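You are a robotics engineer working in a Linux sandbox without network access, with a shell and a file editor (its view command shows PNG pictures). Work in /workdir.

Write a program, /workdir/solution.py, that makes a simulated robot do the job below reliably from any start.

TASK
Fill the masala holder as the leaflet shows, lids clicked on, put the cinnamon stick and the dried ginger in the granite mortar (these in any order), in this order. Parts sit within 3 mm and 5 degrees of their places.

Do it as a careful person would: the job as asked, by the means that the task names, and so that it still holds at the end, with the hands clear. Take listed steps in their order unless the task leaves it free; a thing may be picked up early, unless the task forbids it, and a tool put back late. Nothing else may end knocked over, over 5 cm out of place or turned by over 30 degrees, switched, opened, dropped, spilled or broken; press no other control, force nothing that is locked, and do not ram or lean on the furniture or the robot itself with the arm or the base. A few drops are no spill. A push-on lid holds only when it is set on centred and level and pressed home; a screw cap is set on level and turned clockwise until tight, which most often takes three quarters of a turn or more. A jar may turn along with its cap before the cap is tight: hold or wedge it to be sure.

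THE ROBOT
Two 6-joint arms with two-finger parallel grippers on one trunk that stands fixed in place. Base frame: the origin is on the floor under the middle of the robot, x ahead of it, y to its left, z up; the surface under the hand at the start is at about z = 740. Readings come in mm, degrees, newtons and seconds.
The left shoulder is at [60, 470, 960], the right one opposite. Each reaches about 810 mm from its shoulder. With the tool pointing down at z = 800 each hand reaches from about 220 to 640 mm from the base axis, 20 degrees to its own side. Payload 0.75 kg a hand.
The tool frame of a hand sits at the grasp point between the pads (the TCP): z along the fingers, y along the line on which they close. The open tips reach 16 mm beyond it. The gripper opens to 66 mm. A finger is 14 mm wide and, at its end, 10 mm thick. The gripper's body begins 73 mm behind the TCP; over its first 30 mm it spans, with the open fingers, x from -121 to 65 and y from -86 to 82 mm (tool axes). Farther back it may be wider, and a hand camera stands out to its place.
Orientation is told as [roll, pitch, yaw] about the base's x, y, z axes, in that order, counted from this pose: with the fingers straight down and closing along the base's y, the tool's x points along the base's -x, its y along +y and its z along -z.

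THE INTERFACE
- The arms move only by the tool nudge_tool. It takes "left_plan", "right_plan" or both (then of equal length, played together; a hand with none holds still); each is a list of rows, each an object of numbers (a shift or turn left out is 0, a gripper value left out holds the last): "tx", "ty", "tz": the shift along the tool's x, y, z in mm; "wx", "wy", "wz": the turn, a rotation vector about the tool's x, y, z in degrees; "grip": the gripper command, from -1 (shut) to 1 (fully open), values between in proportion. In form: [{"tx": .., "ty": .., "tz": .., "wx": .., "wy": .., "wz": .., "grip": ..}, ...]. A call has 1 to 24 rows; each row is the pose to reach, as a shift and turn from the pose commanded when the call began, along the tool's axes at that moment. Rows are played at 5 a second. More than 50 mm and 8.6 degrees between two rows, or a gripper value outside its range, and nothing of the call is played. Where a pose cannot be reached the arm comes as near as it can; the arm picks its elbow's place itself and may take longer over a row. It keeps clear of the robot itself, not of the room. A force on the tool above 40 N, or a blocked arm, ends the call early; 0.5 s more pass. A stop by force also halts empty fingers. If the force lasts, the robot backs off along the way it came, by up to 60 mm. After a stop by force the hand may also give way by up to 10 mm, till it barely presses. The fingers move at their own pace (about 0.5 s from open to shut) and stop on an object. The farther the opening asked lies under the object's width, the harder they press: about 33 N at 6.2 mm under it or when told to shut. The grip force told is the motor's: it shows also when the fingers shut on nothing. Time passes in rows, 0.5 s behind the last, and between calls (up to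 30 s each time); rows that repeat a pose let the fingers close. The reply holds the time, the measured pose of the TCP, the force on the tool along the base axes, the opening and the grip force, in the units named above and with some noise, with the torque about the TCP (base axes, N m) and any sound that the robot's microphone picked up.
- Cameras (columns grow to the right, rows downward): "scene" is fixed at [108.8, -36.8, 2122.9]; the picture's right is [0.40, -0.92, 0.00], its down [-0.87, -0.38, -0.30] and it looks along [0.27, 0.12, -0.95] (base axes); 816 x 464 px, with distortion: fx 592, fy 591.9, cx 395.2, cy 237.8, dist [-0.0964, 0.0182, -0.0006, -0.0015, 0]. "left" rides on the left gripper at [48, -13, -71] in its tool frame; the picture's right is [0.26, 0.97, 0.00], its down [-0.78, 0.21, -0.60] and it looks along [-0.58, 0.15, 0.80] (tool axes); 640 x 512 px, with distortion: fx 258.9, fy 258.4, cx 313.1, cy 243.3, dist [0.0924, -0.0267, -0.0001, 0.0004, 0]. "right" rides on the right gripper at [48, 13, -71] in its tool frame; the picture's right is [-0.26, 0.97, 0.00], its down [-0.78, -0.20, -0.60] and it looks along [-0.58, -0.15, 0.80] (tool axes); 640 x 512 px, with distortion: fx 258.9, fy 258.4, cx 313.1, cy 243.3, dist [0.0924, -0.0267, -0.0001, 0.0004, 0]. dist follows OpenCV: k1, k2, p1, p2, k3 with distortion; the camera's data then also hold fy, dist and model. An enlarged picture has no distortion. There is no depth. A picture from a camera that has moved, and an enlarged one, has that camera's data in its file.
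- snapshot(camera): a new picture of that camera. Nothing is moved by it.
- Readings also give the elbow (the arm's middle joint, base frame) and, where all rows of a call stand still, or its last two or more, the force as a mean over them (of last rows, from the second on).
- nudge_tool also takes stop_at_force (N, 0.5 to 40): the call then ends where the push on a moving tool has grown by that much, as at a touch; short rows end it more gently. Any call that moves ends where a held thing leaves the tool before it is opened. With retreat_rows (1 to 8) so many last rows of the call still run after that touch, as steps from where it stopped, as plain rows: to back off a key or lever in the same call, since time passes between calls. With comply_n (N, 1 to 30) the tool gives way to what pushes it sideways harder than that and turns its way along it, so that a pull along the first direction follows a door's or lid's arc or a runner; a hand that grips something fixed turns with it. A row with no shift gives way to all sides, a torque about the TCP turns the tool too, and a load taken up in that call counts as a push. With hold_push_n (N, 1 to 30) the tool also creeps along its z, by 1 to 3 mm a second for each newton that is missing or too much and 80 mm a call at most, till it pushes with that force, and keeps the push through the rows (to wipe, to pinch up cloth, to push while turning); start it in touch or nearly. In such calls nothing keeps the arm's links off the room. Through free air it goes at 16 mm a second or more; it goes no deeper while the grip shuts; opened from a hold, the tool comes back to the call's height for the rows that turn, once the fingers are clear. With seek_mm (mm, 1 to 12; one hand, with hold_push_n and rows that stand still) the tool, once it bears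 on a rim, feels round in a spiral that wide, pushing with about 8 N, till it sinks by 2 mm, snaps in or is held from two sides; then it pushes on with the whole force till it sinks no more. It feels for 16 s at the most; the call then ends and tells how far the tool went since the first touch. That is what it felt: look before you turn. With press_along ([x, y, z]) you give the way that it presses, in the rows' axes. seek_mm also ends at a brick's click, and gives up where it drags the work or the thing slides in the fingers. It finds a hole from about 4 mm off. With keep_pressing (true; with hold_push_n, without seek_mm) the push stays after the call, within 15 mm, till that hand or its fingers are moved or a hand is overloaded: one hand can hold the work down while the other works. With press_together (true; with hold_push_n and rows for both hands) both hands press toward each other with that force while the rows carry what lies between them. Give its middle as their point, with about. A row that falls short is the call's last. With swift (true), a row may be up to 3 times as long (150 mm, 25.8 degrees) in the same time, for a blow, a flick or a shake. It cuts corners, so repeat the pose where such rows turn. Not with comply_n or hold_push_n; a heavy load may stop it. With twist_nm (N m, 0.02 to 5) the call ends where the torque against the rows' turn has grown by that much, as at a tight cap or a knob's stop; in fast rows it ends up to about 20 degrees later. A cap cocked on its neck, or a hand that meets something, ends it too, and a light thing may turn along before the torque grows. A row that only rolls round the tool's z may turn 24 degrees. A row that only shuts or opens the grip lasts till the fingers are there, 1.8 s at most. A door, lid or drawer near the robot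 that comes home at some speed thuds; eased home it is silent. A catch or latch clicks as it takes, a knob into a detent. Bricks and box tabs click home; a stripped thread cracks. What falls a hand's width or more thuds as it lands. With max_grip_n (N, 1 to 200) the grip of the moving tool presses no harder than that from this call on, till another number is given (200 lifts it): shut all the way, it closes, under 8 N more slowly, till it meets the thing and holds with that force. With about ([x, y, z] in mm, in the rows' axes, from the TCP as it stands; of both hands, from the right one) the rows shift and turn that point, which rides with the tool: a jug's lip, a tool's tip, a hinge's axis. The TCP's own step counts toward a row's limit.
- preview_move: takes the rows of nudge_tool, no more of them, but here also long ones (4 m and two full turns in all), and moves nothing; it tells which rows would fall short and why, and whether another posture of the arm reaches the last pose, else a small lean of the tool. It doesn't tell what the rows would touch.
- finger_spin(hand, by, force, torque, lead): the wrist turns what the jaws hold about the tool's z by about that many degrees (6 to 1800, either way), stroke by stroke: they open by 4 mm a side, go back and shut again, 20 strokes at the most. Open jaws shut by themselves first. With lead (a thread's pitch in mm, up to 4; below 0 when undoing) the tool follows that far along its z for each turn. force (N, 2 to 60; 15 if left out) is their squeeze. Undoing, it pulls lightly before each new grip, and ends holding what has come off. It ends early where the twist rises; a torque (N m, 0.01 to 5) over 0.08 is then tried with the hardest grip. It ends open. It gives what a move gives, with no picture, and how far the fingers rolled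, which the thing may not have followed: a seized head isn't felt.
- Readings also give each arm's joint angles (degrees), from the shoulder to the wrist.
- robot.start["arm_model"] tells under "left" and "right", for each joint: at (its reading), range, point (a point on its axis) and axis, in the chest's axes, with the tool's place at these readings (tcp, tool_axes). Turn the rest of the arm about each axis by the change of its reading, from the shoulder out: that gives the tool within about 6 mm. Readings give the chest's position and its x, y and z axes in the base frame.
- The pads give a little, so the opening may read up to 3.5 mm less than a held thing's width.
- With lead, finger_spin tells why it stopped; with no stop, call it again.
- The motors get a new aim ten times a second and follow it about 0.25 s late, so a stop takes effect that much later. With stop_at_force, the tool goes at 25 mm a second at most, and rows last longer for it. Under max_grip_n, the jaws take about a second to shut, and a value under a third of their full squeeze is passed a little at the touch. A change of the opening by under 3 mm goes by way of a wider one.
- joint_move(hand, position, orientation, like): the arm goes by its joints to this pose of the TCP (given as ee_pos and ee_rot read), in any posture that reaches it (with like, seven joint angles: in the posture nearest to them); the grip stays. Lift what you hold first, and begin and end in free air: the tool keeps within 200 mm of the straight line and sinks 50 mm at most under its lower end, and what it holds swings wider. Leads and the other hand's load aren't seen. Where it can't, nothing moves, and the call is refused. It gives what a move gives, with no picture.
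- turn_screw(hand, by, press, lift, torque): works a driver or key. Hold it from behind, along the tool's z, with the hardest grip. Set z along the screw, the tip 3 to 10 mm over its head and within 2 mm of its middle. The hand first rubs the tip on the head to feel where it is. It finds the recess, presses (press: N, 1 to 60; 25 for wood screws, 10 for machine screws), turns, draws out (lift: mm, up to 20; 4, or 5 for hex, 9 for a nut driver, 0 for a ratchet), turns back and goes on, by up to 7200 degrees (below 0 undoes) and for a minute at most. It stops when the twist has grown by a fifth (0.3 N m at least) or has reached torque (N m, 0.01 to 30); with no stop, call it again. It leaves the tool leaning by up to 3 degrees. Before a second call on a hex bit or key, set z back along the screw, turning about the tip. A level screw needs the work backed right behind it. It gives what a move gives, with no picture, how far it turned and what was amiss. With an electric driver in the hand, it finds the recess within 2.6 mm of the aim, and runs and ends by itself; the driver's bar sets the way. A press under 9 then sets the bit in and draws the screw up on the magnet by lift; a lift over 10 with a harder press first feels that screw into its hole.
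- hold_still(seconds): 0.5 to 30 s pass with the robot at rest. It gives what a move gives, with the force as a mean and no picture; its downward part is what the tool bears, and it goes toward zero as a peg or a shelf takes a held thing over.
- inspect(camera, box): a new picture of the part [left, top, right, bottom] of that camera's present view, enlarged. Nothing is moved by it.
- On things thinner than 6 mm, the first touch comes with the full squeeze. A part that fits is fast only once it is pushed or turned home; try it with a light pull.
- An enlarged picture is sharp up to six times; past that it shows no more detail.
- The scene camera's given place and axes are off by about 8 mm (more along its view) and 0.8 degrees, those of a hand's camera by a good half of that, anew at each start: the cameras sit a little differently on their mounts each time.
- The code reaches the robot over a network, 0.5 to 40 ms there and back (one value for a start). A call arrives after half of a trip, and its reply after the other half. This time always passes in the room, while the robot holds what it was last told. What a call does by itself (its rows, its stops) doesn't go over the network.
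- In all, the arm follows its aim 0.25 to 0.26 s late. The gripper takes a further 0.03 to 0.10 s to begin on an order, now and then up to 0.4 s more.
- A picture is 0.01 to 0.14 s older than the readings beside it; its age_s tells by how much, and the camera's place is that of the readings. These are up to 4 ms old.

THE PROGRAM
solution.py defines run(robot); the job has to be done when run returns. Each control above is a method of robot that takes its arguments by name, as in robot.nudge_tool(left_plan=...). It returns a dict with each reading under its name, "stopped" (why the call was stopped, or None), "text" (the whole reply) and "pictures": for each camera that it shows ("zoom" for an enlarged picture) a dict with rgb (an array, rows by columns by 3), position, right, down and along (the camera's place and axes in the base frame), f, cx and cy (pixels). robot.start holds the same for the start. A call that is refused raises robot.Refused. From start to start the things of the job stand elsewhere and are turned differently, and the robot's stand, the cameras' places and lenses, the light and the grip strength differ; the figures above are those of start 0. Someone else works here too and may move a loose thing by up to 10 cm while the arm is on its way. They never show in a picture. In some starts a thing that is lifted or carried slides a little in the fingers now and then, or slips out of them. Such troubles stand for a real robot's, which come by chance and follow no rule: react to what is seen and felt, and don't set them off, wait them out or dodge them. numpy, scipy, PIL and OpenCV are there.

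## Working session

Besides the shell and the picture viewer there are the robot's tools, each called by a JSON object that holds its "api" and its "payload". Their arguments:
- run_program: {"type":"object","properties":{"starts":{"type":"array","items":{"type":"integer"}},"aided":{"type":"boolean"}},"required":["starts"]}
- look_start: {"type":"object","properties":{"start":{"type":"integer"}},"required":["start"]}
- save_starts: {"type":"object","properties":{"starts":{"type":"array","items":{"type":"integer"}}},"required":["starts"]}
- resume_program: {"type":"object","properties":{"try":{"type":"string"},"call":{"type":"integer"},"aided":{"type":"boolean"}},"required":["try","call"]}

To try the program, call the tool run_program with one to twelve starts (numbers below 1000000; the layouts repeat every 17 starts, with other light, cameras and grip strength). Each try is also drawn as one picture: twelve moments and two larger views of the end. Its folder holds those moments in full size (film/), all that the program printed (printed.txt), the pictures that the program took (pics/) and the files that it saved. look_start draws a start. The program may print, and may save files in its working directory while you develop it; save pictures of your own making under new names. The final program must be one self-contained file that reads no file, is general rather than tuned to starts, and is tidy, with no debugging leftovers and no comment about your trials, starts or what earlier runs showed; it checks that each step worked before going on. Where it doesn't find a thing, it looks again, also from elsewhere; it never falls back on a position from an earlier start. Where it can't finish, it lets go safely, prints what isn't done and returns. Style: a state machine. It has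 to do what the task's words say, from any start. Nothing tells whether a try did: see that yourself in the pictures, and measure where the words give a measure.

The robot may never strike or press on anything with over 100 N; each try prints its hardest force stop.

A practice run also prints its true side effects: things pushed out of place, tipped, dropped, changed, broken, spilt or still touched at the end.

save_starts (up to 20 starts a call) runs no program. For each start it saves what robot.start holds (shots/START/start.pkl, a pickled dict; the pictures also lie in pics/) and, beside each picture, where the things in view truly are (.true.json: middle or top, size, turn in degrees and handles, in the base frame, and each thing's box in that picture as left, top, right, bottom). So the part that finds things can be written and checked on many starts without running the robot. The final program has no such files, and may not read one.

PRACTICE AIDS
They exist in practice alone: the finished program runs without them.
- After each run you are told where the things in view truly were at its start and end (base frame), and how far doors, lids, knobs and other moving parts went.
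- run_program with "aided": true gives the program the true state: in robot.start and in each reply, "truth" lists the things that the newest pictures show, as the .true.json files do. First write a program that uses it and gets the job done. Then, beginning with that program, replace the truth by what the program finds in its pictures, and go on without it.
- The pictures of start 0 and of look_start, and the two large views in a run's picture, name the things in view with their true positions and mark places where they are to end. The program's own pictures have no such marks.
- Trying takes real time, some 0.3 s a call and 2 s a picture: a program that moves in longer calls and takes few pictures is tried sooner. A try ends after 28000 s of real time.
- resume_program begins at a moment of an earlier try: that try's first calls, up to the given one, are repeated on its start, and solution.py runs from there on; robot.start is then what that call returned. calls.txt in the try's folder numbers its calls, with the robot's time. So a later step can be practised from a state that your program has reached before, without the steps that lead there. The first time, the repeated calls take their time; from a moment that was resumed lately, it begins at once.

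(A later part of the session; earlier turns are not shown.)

```bash
cd /workdir && cat src/60_job.py
```

```text
# ---------------------------------------------------------------- the job

MOST_SETBACKS, MOST_MOVES = 8, 90
FEELING = [np.zeros(3)] * 2 + [radius * rot_z(angle + radius)[:, 0]
                               for radius in (1.3, 2.6, 4.0) for angle in np.arange(6) * np.pi / 3]


class Setback(Exception):
    """A step did not work out; the job looks afresh and goes on from what it sees."""


class Job:
    """The state machine: each state is a method that returns the next one.

    wake - survey - calibrate - survey, and then for each thing
    choose - approach - grasp - carry - aim - insert - press - release - check - survey.
    A step that fails leads by way of recover to a new survey.
    """

    def __init__(self, robot):
        self.robot = robot
        self.arms = [Arm(robot, hand) for hand in SIDES]
        self.world = World()
        self.scene = Picture.of(robot.start["pictures"]["scene"])
        self.surveyor = None
        self.done, self.checked, self.searched_for = [], set(), set()
        self.move = self.held = self.away = self.calibrated_on = None
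        self.setbacks = self.moves = self.tries = 0

    def run(self):
        state = self.wake
        while state:
            note('%6.1f' % max(arm.reply['time_s'] for arm in self.arms), state.__name__)  #DEV
            keep(what='state', name=state.__name__, wall=_time.time(), cpu=_time.process_time(), time=max(arm.reply['time_s'] for arm in self.arms))  #DEV
            try:
                state = state()
            except Exception as trouble:
                note('SETBACK', repr(trouble), '' if isinstance(trouble, (Setback, Stopped)) else _traceback.format_exc())  #DEV
                print("Setback:", trouble)
                self.setbacks += 1
                state = self.recover if self.setbacks < MOST_SETBACKS + 4 else None
        for seat in SEATS:
            if seat not in self.done:
                print("Not done:", seat.title)

    # What is known

    def planner(self):
        return Planner(self.arms, self.world, self.done)

    def sight(self, arm):
        return Sight(arm, self.world.things + self.planner().placed, self.held)

    def missing(self):
        """The names of which more things are still needed than are seen lying about."""
        names = [seat.name for seat in self.planner().left]
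        return {name for name in names if names.count(name) > len(self.world.named(name))}

    def holding(self):
        return self.held is not None and self.move.arm.opening > 4

    def tool_over(self, height):
        """The tool's pose that has the held thing this high over the place where it is to end."""
        return shifted(self.move.end, UP * height) @ inverse(self.held.pose)

    def height_over(self):
        return (self.move.arm.tool @ self.held.pose)[2, 3] - self.move.end[2, 3]

    def least_height(self, gap):
        """The height over its place down to which the held thing can go with the fingers this far off the ground."""
        fingers = apply(self.tool_over(0), finger_points(self.move.arm.opening))
        return max((self.world.surface(fingers) + gap - fingers[:, 2]).max(), -2)

    # Ways of the arms; only one at a time is away from its resting place

    def travel(self, arm, goal, **options):
        if self.away not in (None, arm):
            self.park()
        self.away = arm
        arm.run_along(route(arm, goal, self.planner().terrain(), self.held), 36 if self.held is None else 24, **options)

    def park(self):
        if self.away is not None:
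            self.travel(self.away, self.away.model.tool(self.away.resting(90 * DEG)))
            self.away = None

    def top_view(self, arm):
        """The work area as the scene camera sees it or, given an arm, that arm's camera from high above."""
        if arm is None:
            self.park()
            replies = (self.robot.inspect(camera="scene", box=box) for box in zoom_boxes(self.scene))
            snap_count(len(zoom_boxes(self.scene)))  #DEV
            return stitch([Picture.of(reply["pictures"]["zoom"]) for reply in replies])
        tiles = []
        for goal in lookouts(arm):
            self.travel(arm, goal, opening=0)
            tiles += map(arm.enlargement, ABOVE_FINGERS)
        snap_count(len(tiles))  #DEV
        keep(what='lookout', hand=arm.hand, number=snap_count(0), tiles=[(t.focal, t.centre, t.camera) for t in tiles])  #DEV
        return stitch(tiles)

    # States that find things out

    def wake(self):
        for arm in self.arms:
            arm.jump(pose((330, 380 * arm.side, 1030), aimed(0, 0)))
            arm.sweep(arm.resting(40 * DEG), opening=WIDE_OPEN)
            arm.sweep(arm.resting(90 * DEG))
        return self.survey

    def survey(self):
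        """See from above where everything is, and whether all that was put in place is there.

        Where the scene camera stands too low for that, a hand's camera takes over as soon as it is calibrated.
        """
        if not self.world.take_in(self.top_view(self.surveyor)):
            raise Setback("the holder is not in sight")
        self.done = self.world.update(self.done, self.checked)
        if set(self.done) - self.checked:
            self.setbacks = 0
        self.checked = set(self.done)
        note('   ', snap_count(0), 'holder', self.world.holder[:2, 3], '%.1f' % (yaw_of(self.world.holder) / DEG), ' '.join('%s(%.0f,%.0f,%.0f/%.0f)' % (t.name[:3] + '!' * t.fallen, *t.pose[:3, 3], lean_of(t.pose) / DEG) for t in self.world.things))  #DEV
        self.move = None
        if self.setbacks >= MOST_SETBACKS:
            return self.finish
        if self.calibrated_on is not None:
            if np.abs(as_step(inverse(self.calibrated_on) @ self.world.holder) / spread(2, 0.7)).max() > 1:
                for arm in self.arms:
                    arm.model.forget()
            self.calibrated_on = None
        if not all(arm.model.views for arm in self.arms):
            return self.calibrate
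        if self.surveyor is None and unit(self.scene.camera[:3, 3] - self.world.holder[:3, 3])[2] < np.sin(52 * DEG):
            self.surveyor, self.world = self.arms[0], World()
            return self.survey
        return self.choose

    def calibrate(self):
        """Learn each arm's errors from pictures of the holder."""
        self.moves += 1
        if self.moves > MOST_MOVES:
            return self.finish
        holder = self.calibrated_on = self.world.holder
        for arm in self.arms:
            model, worst = arm.model, 0
            for goal in itertools.islice(viewpoints(arm, self.planner().terrain()), 0 if model.views else 12):
                self.travel(arm, goal, opening=WIDE_OPEN)
                sight = self.sight(arm)
                if model.fingertips is None:
                    model.fingertips = sight.fingertips()
                fit = sight.holder(holder, *((spread(15, 3), 21, 2) if model.views else (spread(25, 5), 50, 6)))
                fit = sight.holder(fit.pose, spread(15, 3))
                if fit.support > 0.5 and fit.count > 100:
                    model.views.append((arm.joints, holder @ inverse(fit.pose) @ sight.picture.camera))
                    worst = model.solve()
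                if len(model.views) == 7 or worst > 7:
                    break
            note('   ', arm.hand, len(model.views), 'worst %.1f' % worst, 'offsets', model.numbers[:6] / DEG, 'base', model.numbers[12:18] / spread(1, 1), 'mount', model.numbers[18:] / spread(1, 1))  #DEV
            if len(model.views) < 4 or worst > 7:
                model.forget()
                raise Setback(f"the {arm.hand} hand's pictures of the holder do not agree")
        return self.survey

    def search(self):
        """Look with the hands' cameras for what the survey does not show."""
        self.searched_for |= self.missing()
        for arm in self.arms:
            if self.missing() and arm is not self.surveyor:
                self.world.add_from(self.top_view(arm), self.done)
                note('   ', arm.hand, ' '.join('%s(%.0f,%.0f,%.0f/%.0f)' % (t.name[:3] + '!' * t.fallen, *t.pose[:3, 3], lean_of(t.pose) / DEG) for t in self.world.things if t.seen_by_hand))  #DEV
        return self.choose

    def choose(self):
        planner = self.planner()
        self.moves, self.tries = self.moves + 1, 0
        if not planner.due or self.moves > MOST_MOVES:
            return self.finish
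        if self.missing() - self.searched_for:
            return self.search
        for self.world.slack in (0, 3, 6):
            pull = None if self.missing() or self.world.slack else planner.pull()
            self.move = planner.room_for(pull) or pull if pull else planner.next_move()
            if self.move:
                break
        else:
            self.searched_for = set()
            raise Setback(f"no way is seen to get the {planner.due[0].title}")
        if self.move is pull:
            return self.draw_holder
        note('   ', self.move.thing.name, self.move.arm.hand, 'to', self.move.seat and self.move.seat.title, 'tilt %.0f effort %.1f' % (np.arcsin(-self.move.grasp[2, 0]) / DEG, self.move.effort), 'SLACK' * self.world.slack)  #DEV
        return self.approach

    # States that handle things

    def draw_holder(self):
        """Draw the holder a little nearer with the shut fingers."""
        pull = self.move
        arm = pull.arm
        self.travel(arm, shifted(pull.start, 70 * UP), opening=0)
        holder = self.holder_seen(self.sight(arm), 12)
        if holder is None:
            raise Setback("the holder is not where it was")
        start = holder @ inverse(self.world.holder) @ pull.start
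        arm.glide(shifted(start, 20 * UP))
        arm.glide(start, 6, free=False)
        if arm.tool[2, 3] > start[2, 3] + 6:
            raise Setback("the fingers missed the hollow")
        way = (pull.end - pull.start)[:3, 3]
        arm.glide(shifted(start, way + 3 * unit(way) - 3 * UP), 6, free=False)
        note('    pulled', arm.tool[:3, 3] - start[:3, 3], way, pull.holder[:2, 3], yaw_of(pull.holder) / DEG)  #DEV
        arm.glide(shifted(arm.tool, -8 * unit(way)), 6, free=False)
        arm.glide(shifted(arm.tool, 60 * UP), free=False)
        self.world.holder = pull.holder
        return self.survey

    def holder_seen(self, sight, reach):
        """Where the hand's camera sees the holder, within this reach of where the survey saw it; or None."""
        fit = sight.holder(self.world.holder, spread((reach / 2, reach / 2, 2), (0.25, 0.25, reach / 6)), reach, 2)
        note('    holder', as_step(inverse(self.world.holder) @ fit.pose) / spread(1, 1), 'support %.2f %d' % (fit.support, fit.count))  #DEV
        return fit.pose if fit.support > 0.6 and fit.count > 8 + reach else None

    def follow_seat(self, sight, reach):
        """Take the place where the held thing is to end from a picture of the holder or, for a lid, of its tin."""
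        move, holder = self.move, self.holder_seen(sight, reach)
        found = holder is not None
        if found:
            move.end, move.holder = holder @ inverse(move.holder) @ move.end, holder
        if move.seat.name == "lid":
            tin = min((thing for thing in sight.things if thing.kind_name == "tin"), key=lambda thing: apart(thing.pose, move.end))
            below = move.end @ flat(0, 0, -41.5)
            fit = sight.thing(tin, below, spread((1.5, 1.5, 1) if found else (3, 3, 1), (0.3, 0.3, 0.01)), 0 if found else 4.5)
            note('    tin', fit.pose[:3, 3] - below[:3, 3], 'support %.2f %d' % (fit.support, fit.count))  #DEV
            if fit.support > (0.3 if found else 0.5):
                move.end, found = shifted(move.end, (fit.pose - below)[:3, 3] * [1, 1, 0]), True
        return found

    def locate(self, reach):
        """Take the pose of the thing that is to be picked up from a picture of the hand's camera, if it is in it."""
        move = self.move
        thing, kind = move.thing, move.thing.kind
        on_holder = within(self.world.holder, HOLDER_SIZE, move.start[:3, 3], -15)
        lean = 6 if on_holder or kind.round and len(self.world.leanings(move.start)) > 1 else 0.3
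        if on_holder and kind.round and lean_of(move.start) > 6 * DEG and not thing.measured:
            lean = 16
        sigma = spread((5, 5, 5 if on_holder else 2 if kind.round else 1), (lean, lean, 0.01 if kind.round else 4))
        fit = self.sight(move.arm).thing(thing, move.start, sigma, reach)
        note('    found', fit.pose[:3, 3] - move.start[:3, 3], 'lean %.1f (%.1f) yaw %.1f support %.2f %.2f %d' % (lean_of(fit.pose) / DEG, lean_of(move.start) / DEG, wrap(yaw_of(fit.pose) - yaw_of(move.start)) / DEG, fit.support, fit.weakest, fit.count))  #DEV
        found = fit.support > max(0.85 * kind.least_support, 0.4) and fit.weakest > 0.2
        if found:
            thing.pose = move.start = fit.pose
        return found

    def approach(self):
        """Go over the thing and find it there; if it is not found, look once more from farther back."""
        move = self.move
        arm, thing, planned = move.arm, move.thing, move.start
        goal = move.start @ move.grasp
        hover = shifted(goal, UP * max(BOARD_TOP + 88 - goal[2, 3], 45))
        self.travel(arm, hover, opening=GRIPS[thing.kind_name].opening)
        if not self.locate(9):
            arm.glide(drawn_back(arm, hover, 35, 25))
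            if not self.locate(18):
                self.world.things.remove(thing)
                self.world.not_there.append(thing)
                raise Setback(f"the {thing.title} is not where it was")
            self.travel(arm, shifted(move.start @ move.grasp, UP * (hover - goal)[2, 3]))
        out_of_reach = joint_room(arm.model.rough_joints(move.start @ move.grasp)) < -0.3 * DEG
        rethink = apart(planned, move.start) > 9 or move.effort > 25 and not thing.measured
        thing.measured = True
        return self.choose if out_of_reach or rethink else self.grasp

    def grasp(self):
        move = self.move
        arm, thing, grip = move.arm, move.thing, GRIPS[move.thing.kind_name]
        goal, pad = move.start @ move.grasp, 8 * UP
        arm.glide(shifted(goal, UP * (thing.kind.size[2] - grip.tips + 8)))
        if not self.locate(0) and not self.locate(4.5):
            raise Setback(f"the {thing.title} is no longer in sight")
        goal = move.start @ move.grasp
        arm.trim(pad, apply(goal, pad), 2.5, 2)
        arm.glide(goal, 10, free=False)
        arm.trim(pad, apply(goal, pad), 1.5, 3)
        if arm.tool[2, 3] > goal[2, 3] + 2.5:
            arm.sink(arm.tool[2, 3] - goal[2, 3])
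        note('    at', (inverse(goal) @ arm.tool)[:3, 3], 'dz %.1f' % (arm.tool[2, 3] - goal[2, 3]), 'q2 %.1f q5 %.1f' % tuple(arm.joints[[1, 4]] / DEG))  #DEV
        if arm.tool[2, 3] > goal[2, 3] + 6:
            raise Setback(f"the fingers do not get down beside the {thing.title}")
        where = inverse(arm.tool) @ thing.pose
        where[1, 3] -= apply(where, move.grip_point)[1]
        arm.relax()
        arm.grip(0)
        note('    width', arm.opening, arm.reply[arm.hand + '_finger_force'])  #DEV
        if not -7 < arm.opening - grip.width < 5:
            raise Setback(f"the {thing.title} is not between the fingers")
        self.held, arm.load = replace(thing, pose=where), thing.kind.mass
        self.world.things.remove(thing)
        return self.carry

    def carry(self):
        move = self.move
        self.travel(move.arm, self.tool_over(28 + (move.seat.depth if move.seat else 0)))
        return self.aim

    def aim(self):
        """See how the thing sits in the fingers, and where exactly it has to go."""
        move = self.move
        arm, seat = move.arm, move.seat
        if not self.holding():
            raise Setback(f"the {self.held.title} has slipped out")
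        planned = self.tool_over(0)
        sight = self.sight(arm)
        fit = sight.in_hand(move.grip_point)
        note('    in hand', as_step(inverse(self.held.pose) @ fit.pose) / spread(1, 1), 'support %.2f %d' % (fit.support, fit.count), 'width', arm.opening)  #DEV
        if fit.support > 0.4:
            self.held.pose = fit.pose
        elif fit.visible > 50 and seat and seat.depth:
            raise Setback(f"the {self.held.title} is not seen in the fingers")
        if np.abs(as_step(inverse(planned) @ self.tool_over(0)) / spread(8, 7)).max() > 1 and self.tries < 3:
            return self.adapt
        if seat is None:
            return self.set_down
        if not self.follow_seat(sight, 6):
            return self.look_again
        return self.insert if seat.depth else self.set_down

    def look_again(self):
        """Look for the seat more widely and from farther back."""
        move = self.move
        arm, over = move.arm, move.arm.tool
        if not arm.pinned:
            self.travel(arm, drawn_back(arm, over, 25, 45))
        if not self.follow_seat(self.sight(arm), 18):
            raise Setback("the holder is not where it was")
        self.travel(arm, self.tool_over(28 + move.seat.depth))
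        return self.insert if move.seat.depth else self.set_down

    def adapt(self):
        """The thing has shifted in the fingers: find a way to set it down as it is held now, if need be elsewhere."""
        move, held, planner = self.move, self.held, self.planner()
        self.tries += 1
        if move.arm.pinned:
            return self.put_down
        spins = SPINS if held.kind.round else UNTURNED
        way = move.seat and planner.landing(move.arm, held, [move.holder @ move.seat.pose], move.seat.spins)
        if not way:
            spots = [move.end] * (move.seat is None) + planner.free_spots(held)
            move.seat, way = None, planner.landing(move.arm, held, spots, spins + TIPPED * held.kind.round)
        if way:
            move.end = way.where
        else:
            where = move.start @ move.grasp @ held.pose
            lowest = apply(where, held.kind.corners())[:, 2].min()
            move.end = shifted(where, UP * (self.world.surface(where[:3, 3]) - lowest))
        note('    adapt', move.seat and move.seat.title, way and way.effort, move.end[:3, 3])  #DEV
        return self.carry

    def set_down(self):
        arm, least, before = self.move.arm, max(self.least_height(-1), -1), np.inf
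        arm.glide(self.tool_over(least), 8, free=False)
        while self.move.seat is None and least + 3 < self.height_over() < before - 0.7:
            before = self.height_over()
            arm.sink(min(before - least, 6))
        note('    down', (self.move.arm.tool @ self.held.pose - self.move.end)[:3, 3], self.move.arm.reply[self.move.arm.hand + '_wrist_force'])  #DEV
        return self.release

    def insert(self):
        """Lower the thing into its seat; where it meets the rim, feel about for the way in."""
        move = self.move
        arm, depth, least = move.arm, move.seat.depth, self.least_height(2)
        foot, target, home = self.held.pose[:3, 3], move.end[:3, 3], max(depth / 2 + 1, least + 4)
        def miss(): return (apply(arm.tool, foot) - target).round(1), round(lean_of(arm.tool @ self.held.pose) / DEG, 1), arm.reply[arm.hand + '_wrist_force'], arm.sounds  #DEV
        arm.sounds.clear()
        arm.glide(self.tool_over(depth + 8), 6)
        if self.height_over() > depth + 4:
            arm.trim(foot, target, 1.5, 1)
            arm.sink(self.height_over() - depth - 3)
        arm.trim(foot, target)
        note('    trimmed', *miss())  #DEV
        arm.sink(self.height_over() - max(depth - 7, least))
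        note('    entered', *miss())  #DEV
        heights = []
        for offset in FEELING:
            heights.append(self.height_over())
            if heights[-1] < np.median(heights) - 0.9:
                arm.sink(5)
                heights.clear()
                note('    caught', *miss())  #DEV
            if self.height_over() < max(depth - 3.5, least + 3.5):
                if self.height_over() > least + 2:
                    arm.glide(self.tool_over(least), 6, free=False)
                note('    down', *miss())  #DEV
                if self.height_over() < home or not arm.pinned:
                    break
            arm.trim(foot, target + offset, 0.4, 2)
            note('    feel', offset[:2], *miss())  #DEV
        if self.height_over() < home:
            return self.press if move.seat.name == "lid" else self.release
        self.tries += 1
        if self.tries > 2 or arm.pinned:
            raise Setback(f"the {self.held.title} does not go in")
        arm.relax()
        arm.glide(self.tool_over(depth + 28), 8, free=False)
        return self.aim

    def press(self):
        """Press the held lid down till it clicks, but not so hard that the fingers slide off it."""
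        arm = self.move.arm
        for _ in range(7):
            if arm.clicked or self.height_over() < -4.5:
                break
            arm.push(3)
            note('    press', (arm.tool @ self.held.pose - self.move.end)[:3, 3], arm.reply[arm.hand + '_wrist_force'], arm.sounds)  #DEV
        return self.release

    def release(self):
        move = self.move
        arm = move.arm
        move.thing = Thing(self.held.name, arm.tool @ self.held.pose, self.held.fallen)
        self.world.things.append(move.thing)
        self.held, arm.load, self.tries = None, 0.0, 0
        arm.relax()
        arm.grip(arm.opening + 10)
        arm.glide(shifted(arm.tool, 45 * UP), free=False)
        arm.resync()
        return self.check if move.seat else self.survey

    def check(self):
        """See from close by whether the thing sits in its place."""
        move = self.move
        arm, thing, seat = move.arm, move.thing, move.seat
        if seat.depth:
            sight = self.sight(arm)
            holder = sight.holder(move.holder, spread((3, 3, 2), (0.25, 0.25, 1)), 6, 2)
            fit = sight.thing(thing, move.end, spread(4, (4, 4, 0.01 if thing.kind.round else 4)), 3)
            off = inverse(holder.pose @ seat.pose) @ fit.pose
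            note('    check', off[:3, 3], 'lean %.1f yaw %.1f' % (lean_of(off) / DEG, yaw_of(off) / DEG), 'support %.2f %d holder %.2f %d' % (fit.support, fit.count, holder.support, holder.count), arm.sounds)  #DEV
            seen = fit.support > thing.kind.least_support and holder.support > 0.5
            amiss = seen and (np.linalg.norm(off[:2, 3]) > 4.5 or off[2, 3] > 5.5 or lean_of(off) > 7 * DEG)
            thing.pose = self.world.holder @ seat.pose @ off if seen else thing.pose
            if seat.name == "lid" and not arm.clicked:
                return self.choose if amiss or self.tries else self.press_from_above
            if amiss and seat.name != "lid":
                return self.choose
            if seen:
                self.checked.add(seat)
                self.setbacks = 0
        self.world.things.remove(thing)
        self.done.append(seat)
        return self.survey

    def press_from_above(self):
        """Press a lid that lies on its tin home with the shut fingertips."""
        move = self.move
        arm = move.arm
        self.tries += 1
        rotation = arm.tool[:3, :3]
        tip = np.array([4.0 * np.sign(-rotation[2, 0]), 0, 16])
        goal = pose(apply(move.end, 15 * UP) - rotation @ tip, rotation)
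        arm.glide(shifted(goal, 12 * UP), 8, opening=0)
        arm.trim(tip, move.end[:3, 3], 1.5)
        arm.glide(shifted(goal, -UP), 5, free=False)
        for _ in range(8):
            if not arm.clicked:
                arm.push(4)
                note('    push', (arm.tool - goal)[:3, 3], arm.reply[arm.hand + '_wrist_force'], arm.sounds)  #DEV
        arm.relax()
        arm.glide(shifted(goal, 30 * UP), free=False)
        arm.grip(WIDE_OPEN)
        return self.check

    # States that end a step or the job

    def recover(self):
        """Take a thing that is still held back to where it came from, or else put it down; with an empty hand, rise.

        A spice that has slipped out may have fallen into the mortar; the survey will tell.
        """
        arm, move = self.away, self.move
        if arm is None:
            return self.survey
        arm.relax()
        holding = self.holding()
        if holding and (arm.pinned or move.end is move.start or self.setbacks > MOST_SETBACKS):
            return self.put_down
        if isinstance(move, Move):
            if self.held and not holding and move.seat and not move.seat.depth:
                self.done.append(move.seat)
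            arm.mishaps.append((move.start if self.held is None else move.end) @ move.grasp)
            move.end, move.seat, self.tries = move.start, None, 0
        if not holding:
            self.held, arm.load = None, 0.0
            arm.grip(min(arm.opening + 12, WIDE_OPEN))
        arm.glide(shifted(arm.tool, UP * np.clip(850 - arm.tool[2, 3], 15, 30 if holding else 70)), free=False)
        arm.resync()
        return self.carry if holding else self.survey

    def put_down(self):
        """Lower the held thing, level, on to whatever is under it."""
        arm = self.move.arm
        where = arm.tool @ self.held.pose
        height = min(self.world.surface(apply(where, self.held.kind.footprint())).max() - 1, where[2, 3])
        with contextlib.suppress(Stopped):
            arm.glide(levelled(where, height) @ inverse(self.held.pose), 5, free=False)
        self.move.seat = None
        return self.release

    def finish(self):
        self.park()


def run(robot):
    Job(robot).run()
```

```bash
cd /workdir && cat src/30_survey.py
```

```text
# ---------------------------------------------------------------- the survey from above

AREA = ((205.0, 835.0), (-595.0, 665.0))
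GRAIN = 0.7
LOOKING_DOWN = np.array([[0, -1, 0], [-1, 0, 0], [0, 0, -1]])


def zoom_boxes(scene):
    """Boxes of the scene picture whose enlargements cover the work area."""
    (x0, x1), (y0, y1) = AREA
    grid = np.stack(np.meshgrid(np.arange(x0, x1 + 1, 10), np.arange(y0, y1 + 1, 10), BOARD_TOP), -1)
    pixels = scene.project(grid.reshape(-1, 3))
    pixels = pixels[scene.inside(pixels, 0)]
    width = 16 * round(scene.focal[0] * 0.42 / 16)
    size = np.array([width, width * 9 // 16])
    limit = np.array(scene.rgb.shape[1::-1]) - size

    def corners(values, length):
        count = int(np.ceil(np.ptp(values) / (length - 8)))
        return np.linspace(values.min(), values.max() - length, count)

    boxes = []
    for top in corners(pixels[:, 1], size[1]):
        band = pixels[(pixels[:, 1] >= top) & (pixels[:, 1] <= top + size[1])]
        for left in corners(band[:, 0], size[0]):
            corner = np.clip([left, top], 0, limit).astype(int)
            boxes.append([int(value) for value in (*corner, *(corner + size))])
    return boxes


def stitch(tiles):
    """Join enlargements that were taken from about one point into a picture that looks straight down from there."""
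    (x0, x1), (y0, y1) = AREA
    size = (round((y1 - y0) / GRAIN), round((x1 - x0) / GRAIN))
    eye = np.mean([tile.camera[:3, 3] for tile in tiles], 0)
    focal, centre = (eye[2] - BOARD_TOP) / GRAIN, ((y1 - eye[1]) / GRAIN, (x1 - eye[0]) / GRAIN)
    top = Picture(np.zeros((*size[::-1], 3), np.uint8), (focal, focal), centre, pose(eye, LOOKING_DOWN))
    for tile in tiles:
        warp = top.from_plane(BOARD_TOP) @ np.linalg.inv(tile.from_plane(BOARD_TOP))
        cv2.warpPerspective(tile.rgb, warp, size, top.rgb, cv2.INTER_LINEAR, cv2.BORDER_TRANSPARENT)
    return top


def scan(top, outline, height, yaws, shrink):
    """Slide a level outline over the top view; gives the best score and its yaw at each cell."""
    maps = top.edge_maps(shrink)
    origin = top.ground(np.array(top.rgb.shape[1::-1]) / 2, height)
    scale = top.focal[0] / (top.camera[2, 3] - height) / shrink
    pad = int(np.linalg.norm(outline.points, axis=1).max() * 1.15 * scale) + 2
    padded = np.pad(maps, ((0, 0), (pad, pad), (pad, pad))).astype(np.uint16)
    rows, columns = maps.shape[1:]
    best, best_yaw = np.zeros((rows, columns), np.uint16), np.zeros((rows, columns), np.float32)
    for yaw in yaws:
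        pixels, normals = draw(top, outline.moved(inverse(top.camera) @ flat(*origin, yaw)))
        cells = np.clip(np.round((pixels - top.project(origin)) / shrink), -pad, pad).astype(int) + pad
        total = np.zeros_like(best)
        for (column, row), index in zip(cells, direction_bins(normals)):
            total += padded[index, row:row + rows, column:column + columns]
        best_yaw[total > best] = yaw
        np.maximum(best, total, out=best)
    return best / np.float32(255 * len(outline.points)), best_yaw


def likely_poses(top, outline, height, yaws, shrink, count, gap, weights=1):
    """The poses at which a level outline scores best, at least gap apart."""
    scores, best_yaw = scan(top, outline, height, yaws, shrink)
    scores *= weights
    for _ in range(count):
        row, column = np.unravel_index(scores.argmax(), scores.shape)
        pixel = (np.array([column, row]) + 0.5) * shrink - 0.5
        yield flat(*top.ground(pixel, height), best_yaw[row, column])
        cv2.circle(scores, (int(column), int(row)), int(gap / GRAIN / shrink), 0, -1)


BOARD_OUTLINE = rectangle(np.zeros(3), *BOARD_SIZE, (0.4, -0.9, -0.2), 12)
NAMES = {"mortar": ["mortar"], "tin": SPICES, "fallen": SPICES, "lid": ["lid"] * 4, "pestle": ["pestle"],
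         "scoop": ["scoop"], "cinnamon": ["cinnamon"], "ginger": ["ginger"]}
CELL = 2.0
GRID = np.stack(np.broadcast_arrays(np.arange(*AREA[0], CELL)[:, None], np.arange(*AREA[1], CELL), TABLE_TOP), -1)


def cells_of(points):
    cells = np.round((points[..., :2] - GRID[0, 0, :2]) / CELL).astype(int)
    return tuple(np.clip(cells, 0, np.array(GRID.shape[:2]) - 1).T)


def levelled(where, height):
    return flat(where[0, 3], where[1, 3], height, yaw_of(where))


def within(where, size, points, inset=0.0):
    return (np.abs(apply(inverse(where), points)[..., :2]) < np.array(size) / 2 - inset).all(-1)


def teak_tone(picture, holder):
    """The colour of the holder's bare wood; other colours are judged against it."""
    pixels = picture.project(apply(holder, patch((0, 12, 0), 320, 4)))
    return np.median(tone(picture.sample(pixels[picture.inside(pixels)])), 0)


def unlikeness(look, kind_name, name):
    usual, vary = look_of(kind_name, name)
    return np.linalg.norm((look - usual) / vary, axis=-1)


class World:
    """What the scene camera knows: the board, the holder, the loose things and what else is in the way."""

    def __init__(self):
        self.correction = self.holder = self.first_holder = self.board = self.top = self.teak = self.posts = None
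        self.clutter = self.deep_in_clutter = self.room_in_view = np.zeros(GRID.shape[:2])
        self.things, self.placed, self.not_there = [], [], []
        self.slack = 0

    def named(self, name):
        return [thing for thing in self.things if thing.name == name]

    def take_in(self, top):
        """Take in a new top view of the scene camera; tells whether the holder is in it."""
        self.top = top
        if self.correction is not None:
            top.camera = self.correction @ top.camera
        if not self.find_holder():
            return False
        self.teak = teak_tone(top, self.holder)
        if self.board is None:
            self.first_holder = self.holder
            self.find_board()
        return True

    def update(self, done, checked):
        """Find the loose things, and give those of the seats that are indeed filled.

        A seat that has been checked before counts as filled unless its thing is clearly seen elsewhere.
        """
        lidded = [seat.pose[0, 3] for seat in done if seat.name == "lid"]
        shown = [seat for seat in done if seat.kind_name == "tin" and seat.pose[0, 3] in lidded or self.shows(seat)]
        filled = [seat for seat in done if seat in shown or seat in checked]
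        note('    not shown', [(seat.title, seat in checked) for seat in done if seat not in shown]) if len(shown) < len(done) else 0  #DEV
        self.placed = [seat.thing(self.holder) for seat in filled]
        former, self.things = self.things, []
        for kind_name in NAMES:
            self.find_things(kind_name, filled, former)
        for seat in [seat for seat in filled if seat not in shown]:
            others = [other for other in filled if other is not seat]
            if any(self.find_things(kind_name, others, [], 0.6) for kind_name in NAMES if seat.name in NAMES[kind_name]):
                filled = others
        self.find_clutter()
        self.room_in_view = ndimage.distance_transform_edt(self.top.sample(self.top.project(GRID)).any(-1)) * CELL
        if self.posts is None:
            self.posts = [pestle.pose @ flat(x, y, 0) for pestle in self.named("pestle") for x in (-25, 25) for y in (-19, 19)]
        return filled

    def add_from(self, top, done):
        """Look for the missing things in a top view of a hand's camera."""
        self.top, self.teak = top, teak_tone(top, self.holder)
        for kind_name in NAMES:
            for thing in self.find_things(kind_name, done, [], 0.4):
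                thing.seen_by_hand = True

    def shows(self, seat):
        """Whether a seat's thing is seen in it; a spice in the mortar is told by its colour."""
        where = self.holder @ seat.pose
        if seat.depth:
            thing, sure = self.examine(seat.kind_name, where, seated=True)
            note('      shows', seat.title, thing.name, '%.2f' % sure, (inverse(where) @ thing.pose)[:2, 3]) if sure < 0.3 or apart(thing.pose, where) > 3 else 0  #DEV
            return sure > 0 and thing.name == seat.name and apart(thing.pose, where) < 7
        inside = patch((0, 0, 0), 64, 64)
        colours = self.tones(apply(where, inside[np.linalg.norm(inside, axis=1) < 32])) - self.teak
        look, vary = look_of(seat.name, seat.name)[:, 1:3]
        note('      shows', seat.title, (np.abs(colours[:, 1:] - look) < 0.1 + vary).all(1).sum())  #DEV
        return (np.abs(colours[:, 1:] - look) < 0.1 + vary).all(1).sum() > 130

    def tones(self, points):
        return tone(self.top.sample(self.top.project(points)))

    def find_holder(self):
        top, first = self.top, self.correction is None
        sigma = spread((10, 10, 25), (0.8, 0.8, 3)) if first else spread((10, 10, 0.01), (0.001, 0.001, 3))
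        for swing in (180,) if first else (10, 180):
            yaws = np.arange(-swing, swing + 1, 2) * DEG + (0 if first else yaw_of(self.holder))
            guesses = [self.holder] * (not first) + list(likely_poses(top, HOLDER_OUTLINE[::4], HOLDER_TOP, yaws, 4, 3, 6))
            fit = max((fit_outline(top, HOLDER_OUTLINE.moved, guess, guess, sigma, reaches=(8, 6, 4, 3, 2, 2))
                       for guess in guesses), key=lambda each: each.strength)
            if fit.support > 0.45:
                break
        else:
            return False
        if first:
            eye, normal = top.camera[:3, 3], fit.pose[:3, 2]
            upright = pose(eye) @ pose(rotation=turn(np.cross(normal, UP))) @ pose(-eye)
            self.correction = shifted(upright, UP * (HOLDER_TOP - (upright @ fit.pose)[2, 3]))
            top.camera, fit.pose = self.correction @ top.camera, self.correction @ fit.pose
        self.holder = levelled(fit.pose, HOLDER_TOP)
        return True

    def find_board(self):
        guesses = likely_poses(self.top, BOARD_OUTLINE, BOARD_TOP, np.arange(-115, -65, 0.6) * DEG, 4, 6, 5)
        fits = [fit_outline(self.top, BOARD_OUTLINE.moved, guess, guess, spread((10, 10, 0.01), (0.001, 0.001, 1)),
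                            reaches=(14, 8, 4, 3)) for guess in guesses]
        self.board = max(fits, key=lambda fit: fit.strength).pose

    def surface(self, points):
        """The height of what lies under these points: table, board or holder."""
        heights = np.where(within(self.board, BOARD_SIZE, points), BOARD_TOP, TABLE_TOP)
        return np.where(within(self.holder, HOLDER_SIZE, points), HOLDER_TOP, heights)

    def floor(self, points):
        """The same, but with the holder's hollows."""
        return self.surface(points) - HOLLOW_DEPTH * in_hollow(apply(inverse(self.holder), points))

    def rest(self, kind, where):
        """Move a thing along the camera's line of sight until it rests on what is under it."""
        sight = self.top.camera[:3, 3] - where[:3, 3]
        on_tin = shifted(where, sight * (HOLDER_TOP + 34 - where[2, 3]) / sight[2])
        if kind is KINDS["lid"] and any(thing.kind_name == "tin" and apart(thing.pose, on_tin) < 18 for thing in self.placed):
            return on_tin
        for _ in range(2):
            underside = apply(where, kind.footprint(kind.undercut + (5 if lean_of(where) < 4 * DEG else 2)))
            rise = (self.floor(underside) - underside[:, 2]).max()
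            where = shifted(where, sight * rise / sight[2])
        return where

    def leanings(self, where):
        """The ways in which a round thing may lean where it stands, as turns about the world's axes."""
        local = apply(inverse(self.board), where[:3, 3])
        turns = [np.zeros(3)]
        if within(self.holder, HOLDER_SIZE, where[:3, 3], -30):
            turns += [rot_z(index * np.pi / 6)[:, 0] * (13 + 12 * (index % 2)) * DEG for index in range(12)]
        for axis in (0, 1):
            if -8 < abs(local[axis]) - BOARD_SIZE[axis] / 2 < 38:
                turns.append(np.cross(UP, self.board[:3, axis]) * np.sign(local[axis]) * 11 * DEG)
        return turns

    def examine(self, kind_name, guess, seated=False):
        """Fit a thing of this kind near the guess; gives it with a measure of how sure that is (0 if not at all)."""
        kind = KINDS[kind_name]
        guess = guess if seated else self.rest(kind, guess)
        askew = not seated and len(self.leanings(guess)) > 3
        outline_at = outliner(kind.near if askew else kind.shape, self.top)
        frame = pose(apply(guess, UP * kind.pivot))
        if kind.round:
            turns = [np.zeros(3)] if seated else self.leanings(guess)
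            sigma = spread((3, 3, 0.01), (5, 5, 0.001) if len(turns) > 1 else 0.001)
        else:
            turns, sigma = [np.zeros(3), np.pi * UP], spread((3, 3, 0.01), (*[8 if askew else 0.001] * 2, 6))
        fit = max((fit_outline(self.top, outline_at, frame @ pose(rotation=turn(swing)) @ inverse(frame) @ guess, frame,
                               sigma, reaches=(5, 3, 2, 2)) for swing in turns), key=lambda each: each.strength)
        where = fit.pose if seated else self.rest(kind, fit.pose)
        face = self.tones(apply(where, kind.face))
        look = np.r_[np.median(face, 0) - self.teak, face[:, 0].std()]
        unlike, name = min((unlikeness(look, kind_name, name), name) for name in NAMES[kind_name])
        if kind_name == "fallen":
            where = self.mouth_ahead(name, where)
        plausible = fit.support > kind.least_support * (0.7 if seated else 1) and unlike < 4.3
        sure = plausible * (fit.support + fit.weakest) / 2 / (1 + (unlike / 4) ** 2)
        keep(what='examine', name=name, kind=kind_name, seated=seated, support=fit.support, weakest=fit.weakest, unlike=unlike, look=look, pose=where) if seated or SPY else 0  #DEV
        sure *= 0.6 ** sum(thing.name == name and apart(thing.pose, where) < 8 for thing in self.not_there if not seated)
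        return Thing(name, where, kind_name == "fallen"), sure

    def mouth_ahead(self, name, where):
        """The pose of a fallen tin, turned if need be so that its bare steel end lies toward +x."""
        ends = [np.median(self.tones(apply(where, patch((x, 0, 43), 6, 14))), 0) - self.teak for x in (-19, 19)]
        behind, ahead = (np.linalg.norm(end[1:] - look_of("fallen", name)[0, 1:3]) for end in ends)
        return where @ flat(0, 0, 0, np.pi * (ahead < behind))

    def taken(self, thing, others):
        """Whether a thing's middle lies, in the picture, on a well's or on another thing; a lid may lie on a tin."""
        pixel = self.top.project(thing.pivot()[:3, 3])
        on_holder = apply(inverse(self.holder), self.top.ground(pixel, HOLDER_TOP))[:2]
        if thing.kind.round and np.linalg.norm(on_holder - list(WELLS.values()), axis=1).min() < 4:
            return True
        for other in others:
            if thing.name == "lid" and other.kind_name == "tin" and other in self.placed:
                continue
            local = apply(inverse(other.pose), self.top.ground(pixel, other.pivot()[2, 3]))[:2] / other.kind.size[:2]
            if (np.hypot(*local) if other.kind.round else np.abs(local).max()) < 0.5:
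                return True
        return False

    def likeness(self, kind_name, names):
        """For each cell of half the top view's size, how much it looks like the face of one of these (0..1)."""
        tones = tone(self.top.smooth)
        mean = cv2.blur(tones, (11, 11))
        uneven = np.sqrt(np.maximum(cv2.blur(tones[..., 0] ** 2, (11, 11)) - mean[..., 0] ** 2, 0))
        look = np.dstack([mean - self.teak, uneven])[1::2, 1::2]
        return 1 / (1 + np.min([unlikeness(look, kind_name, name) for name in names], 0) ** 2 / 40)

    def find_things(self, kind_name, done, former, least=0.22):
        """Add and give the missing things of a kind; they are first looked for where they were before."""
        kind = KINDS[kind_name]
        wanted = collections.Counter(NAMES[kind_name]) - collections.Counter(each.name for each in done + self.things)
        former = [thing for thing in former if thing.kind_name == kind_name and thing.name in wanted]

        def choose(sightings):
            chosen = []
            for thing, sure in sorted(sightings, key=lambda each: -each[1]):
                if (sure >= least and sum(other.name == thing.name for other in chosen) < wanted[thing.name]
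                        and not self.taken(thing, self.things + chosen + self.placed)
                        and not self.deep_in_clutter[cells_of(thing.pose[:3, 3])]):
                    chosen.append(thing)
            return chosen

        sightings = [self.examine(kind_name, levelled(thing.pose, thing.pose[2, 3]) if not kind.round else
                                  pose(thing.pivot()[:3, 3] - UP * kind.pivot))
                     for thing in former]
        if len(choose([each for each in sightings if each[1] > kind.least_support])) < sum(wanted.values()):
            template = kind.shape.outline(UP * 1e5).moved(pose(-UP * kind.pivot))
            template = template[::1 + len(template.points) // 60]
            yaws = [0] if kind.round else np.arange(0, 360, 7.5) * DEG
            weights = 1 if kind.round else self.likeness(kind_name, wanted)
            guesses = likely_poses(self.top, template, BOARD_TOP + kind.pivot, yaws, 2, 18, 14, weights)
            sightings += [self.examine(kind_name, shifted(guess, -UP * kind.pivot)) for guess in guesses]
        found = choose(sightings + [(thing, 0.55) for thing in former if thing.seen_by_hand])
        self.things += found
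        return found

    def silhouettes(self):
        """The cells of the table that the loose things cover in the top view."""
        eye, covered = self.top.camera[:3, 3], np.zeros(GRID.shape[:2], np.uint8)
        for thing in self.things:
            rays = apply(thing.pose, thing.kind.corners()) - eye
            rows, columns = cells_of(eye + rays * (TABLE_TOP - eye[2]) / rays[:, 2:])
            cv2.fillConvexPoly(covered, cv2.convexHull(np.c_[columns, rows].astype(np.int32)), 1)
        return ndimage.distance_transform_edt(covered == 0) * CELL < 9

    def find_clutter(self):
        """Whatever stands behind the board, such as the leaflet, is taken to rise steeply from its foot."""
        tones, covered = self.tones(GRID) - self.teak, self.silhouettes()
        behind = apply(inverse(self.board), GRID)[..., 1] > BOARD_SIZE[1] / 2 + 20
        odd = (tones[..., 1] < -0.35) | (np.abs(tones[..., 2]) > 0.45)
        odd &= behind & ~within(self.holder, HOLDER_SIZE, GRID, -12) & ~covered
        odd = ndimage.binary_opening(np.pad(odd, 20, "edge"), iterations=2)
        odd = ndimage.binary_closing(np.maximum.accumulate(odd), np.ones((1, 21)))
        depth = ndimage.distance_transform_edt(odd[20:-20, 20:-20]) * CELL
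        self.deep_in_clutter = depth > 30
        self.clutter = np.where((depth > 0) & ~covered | self.deep_in_clutter, TABLE_TOP + np.minimum(15 + 3 * depth, 270), 0)
```

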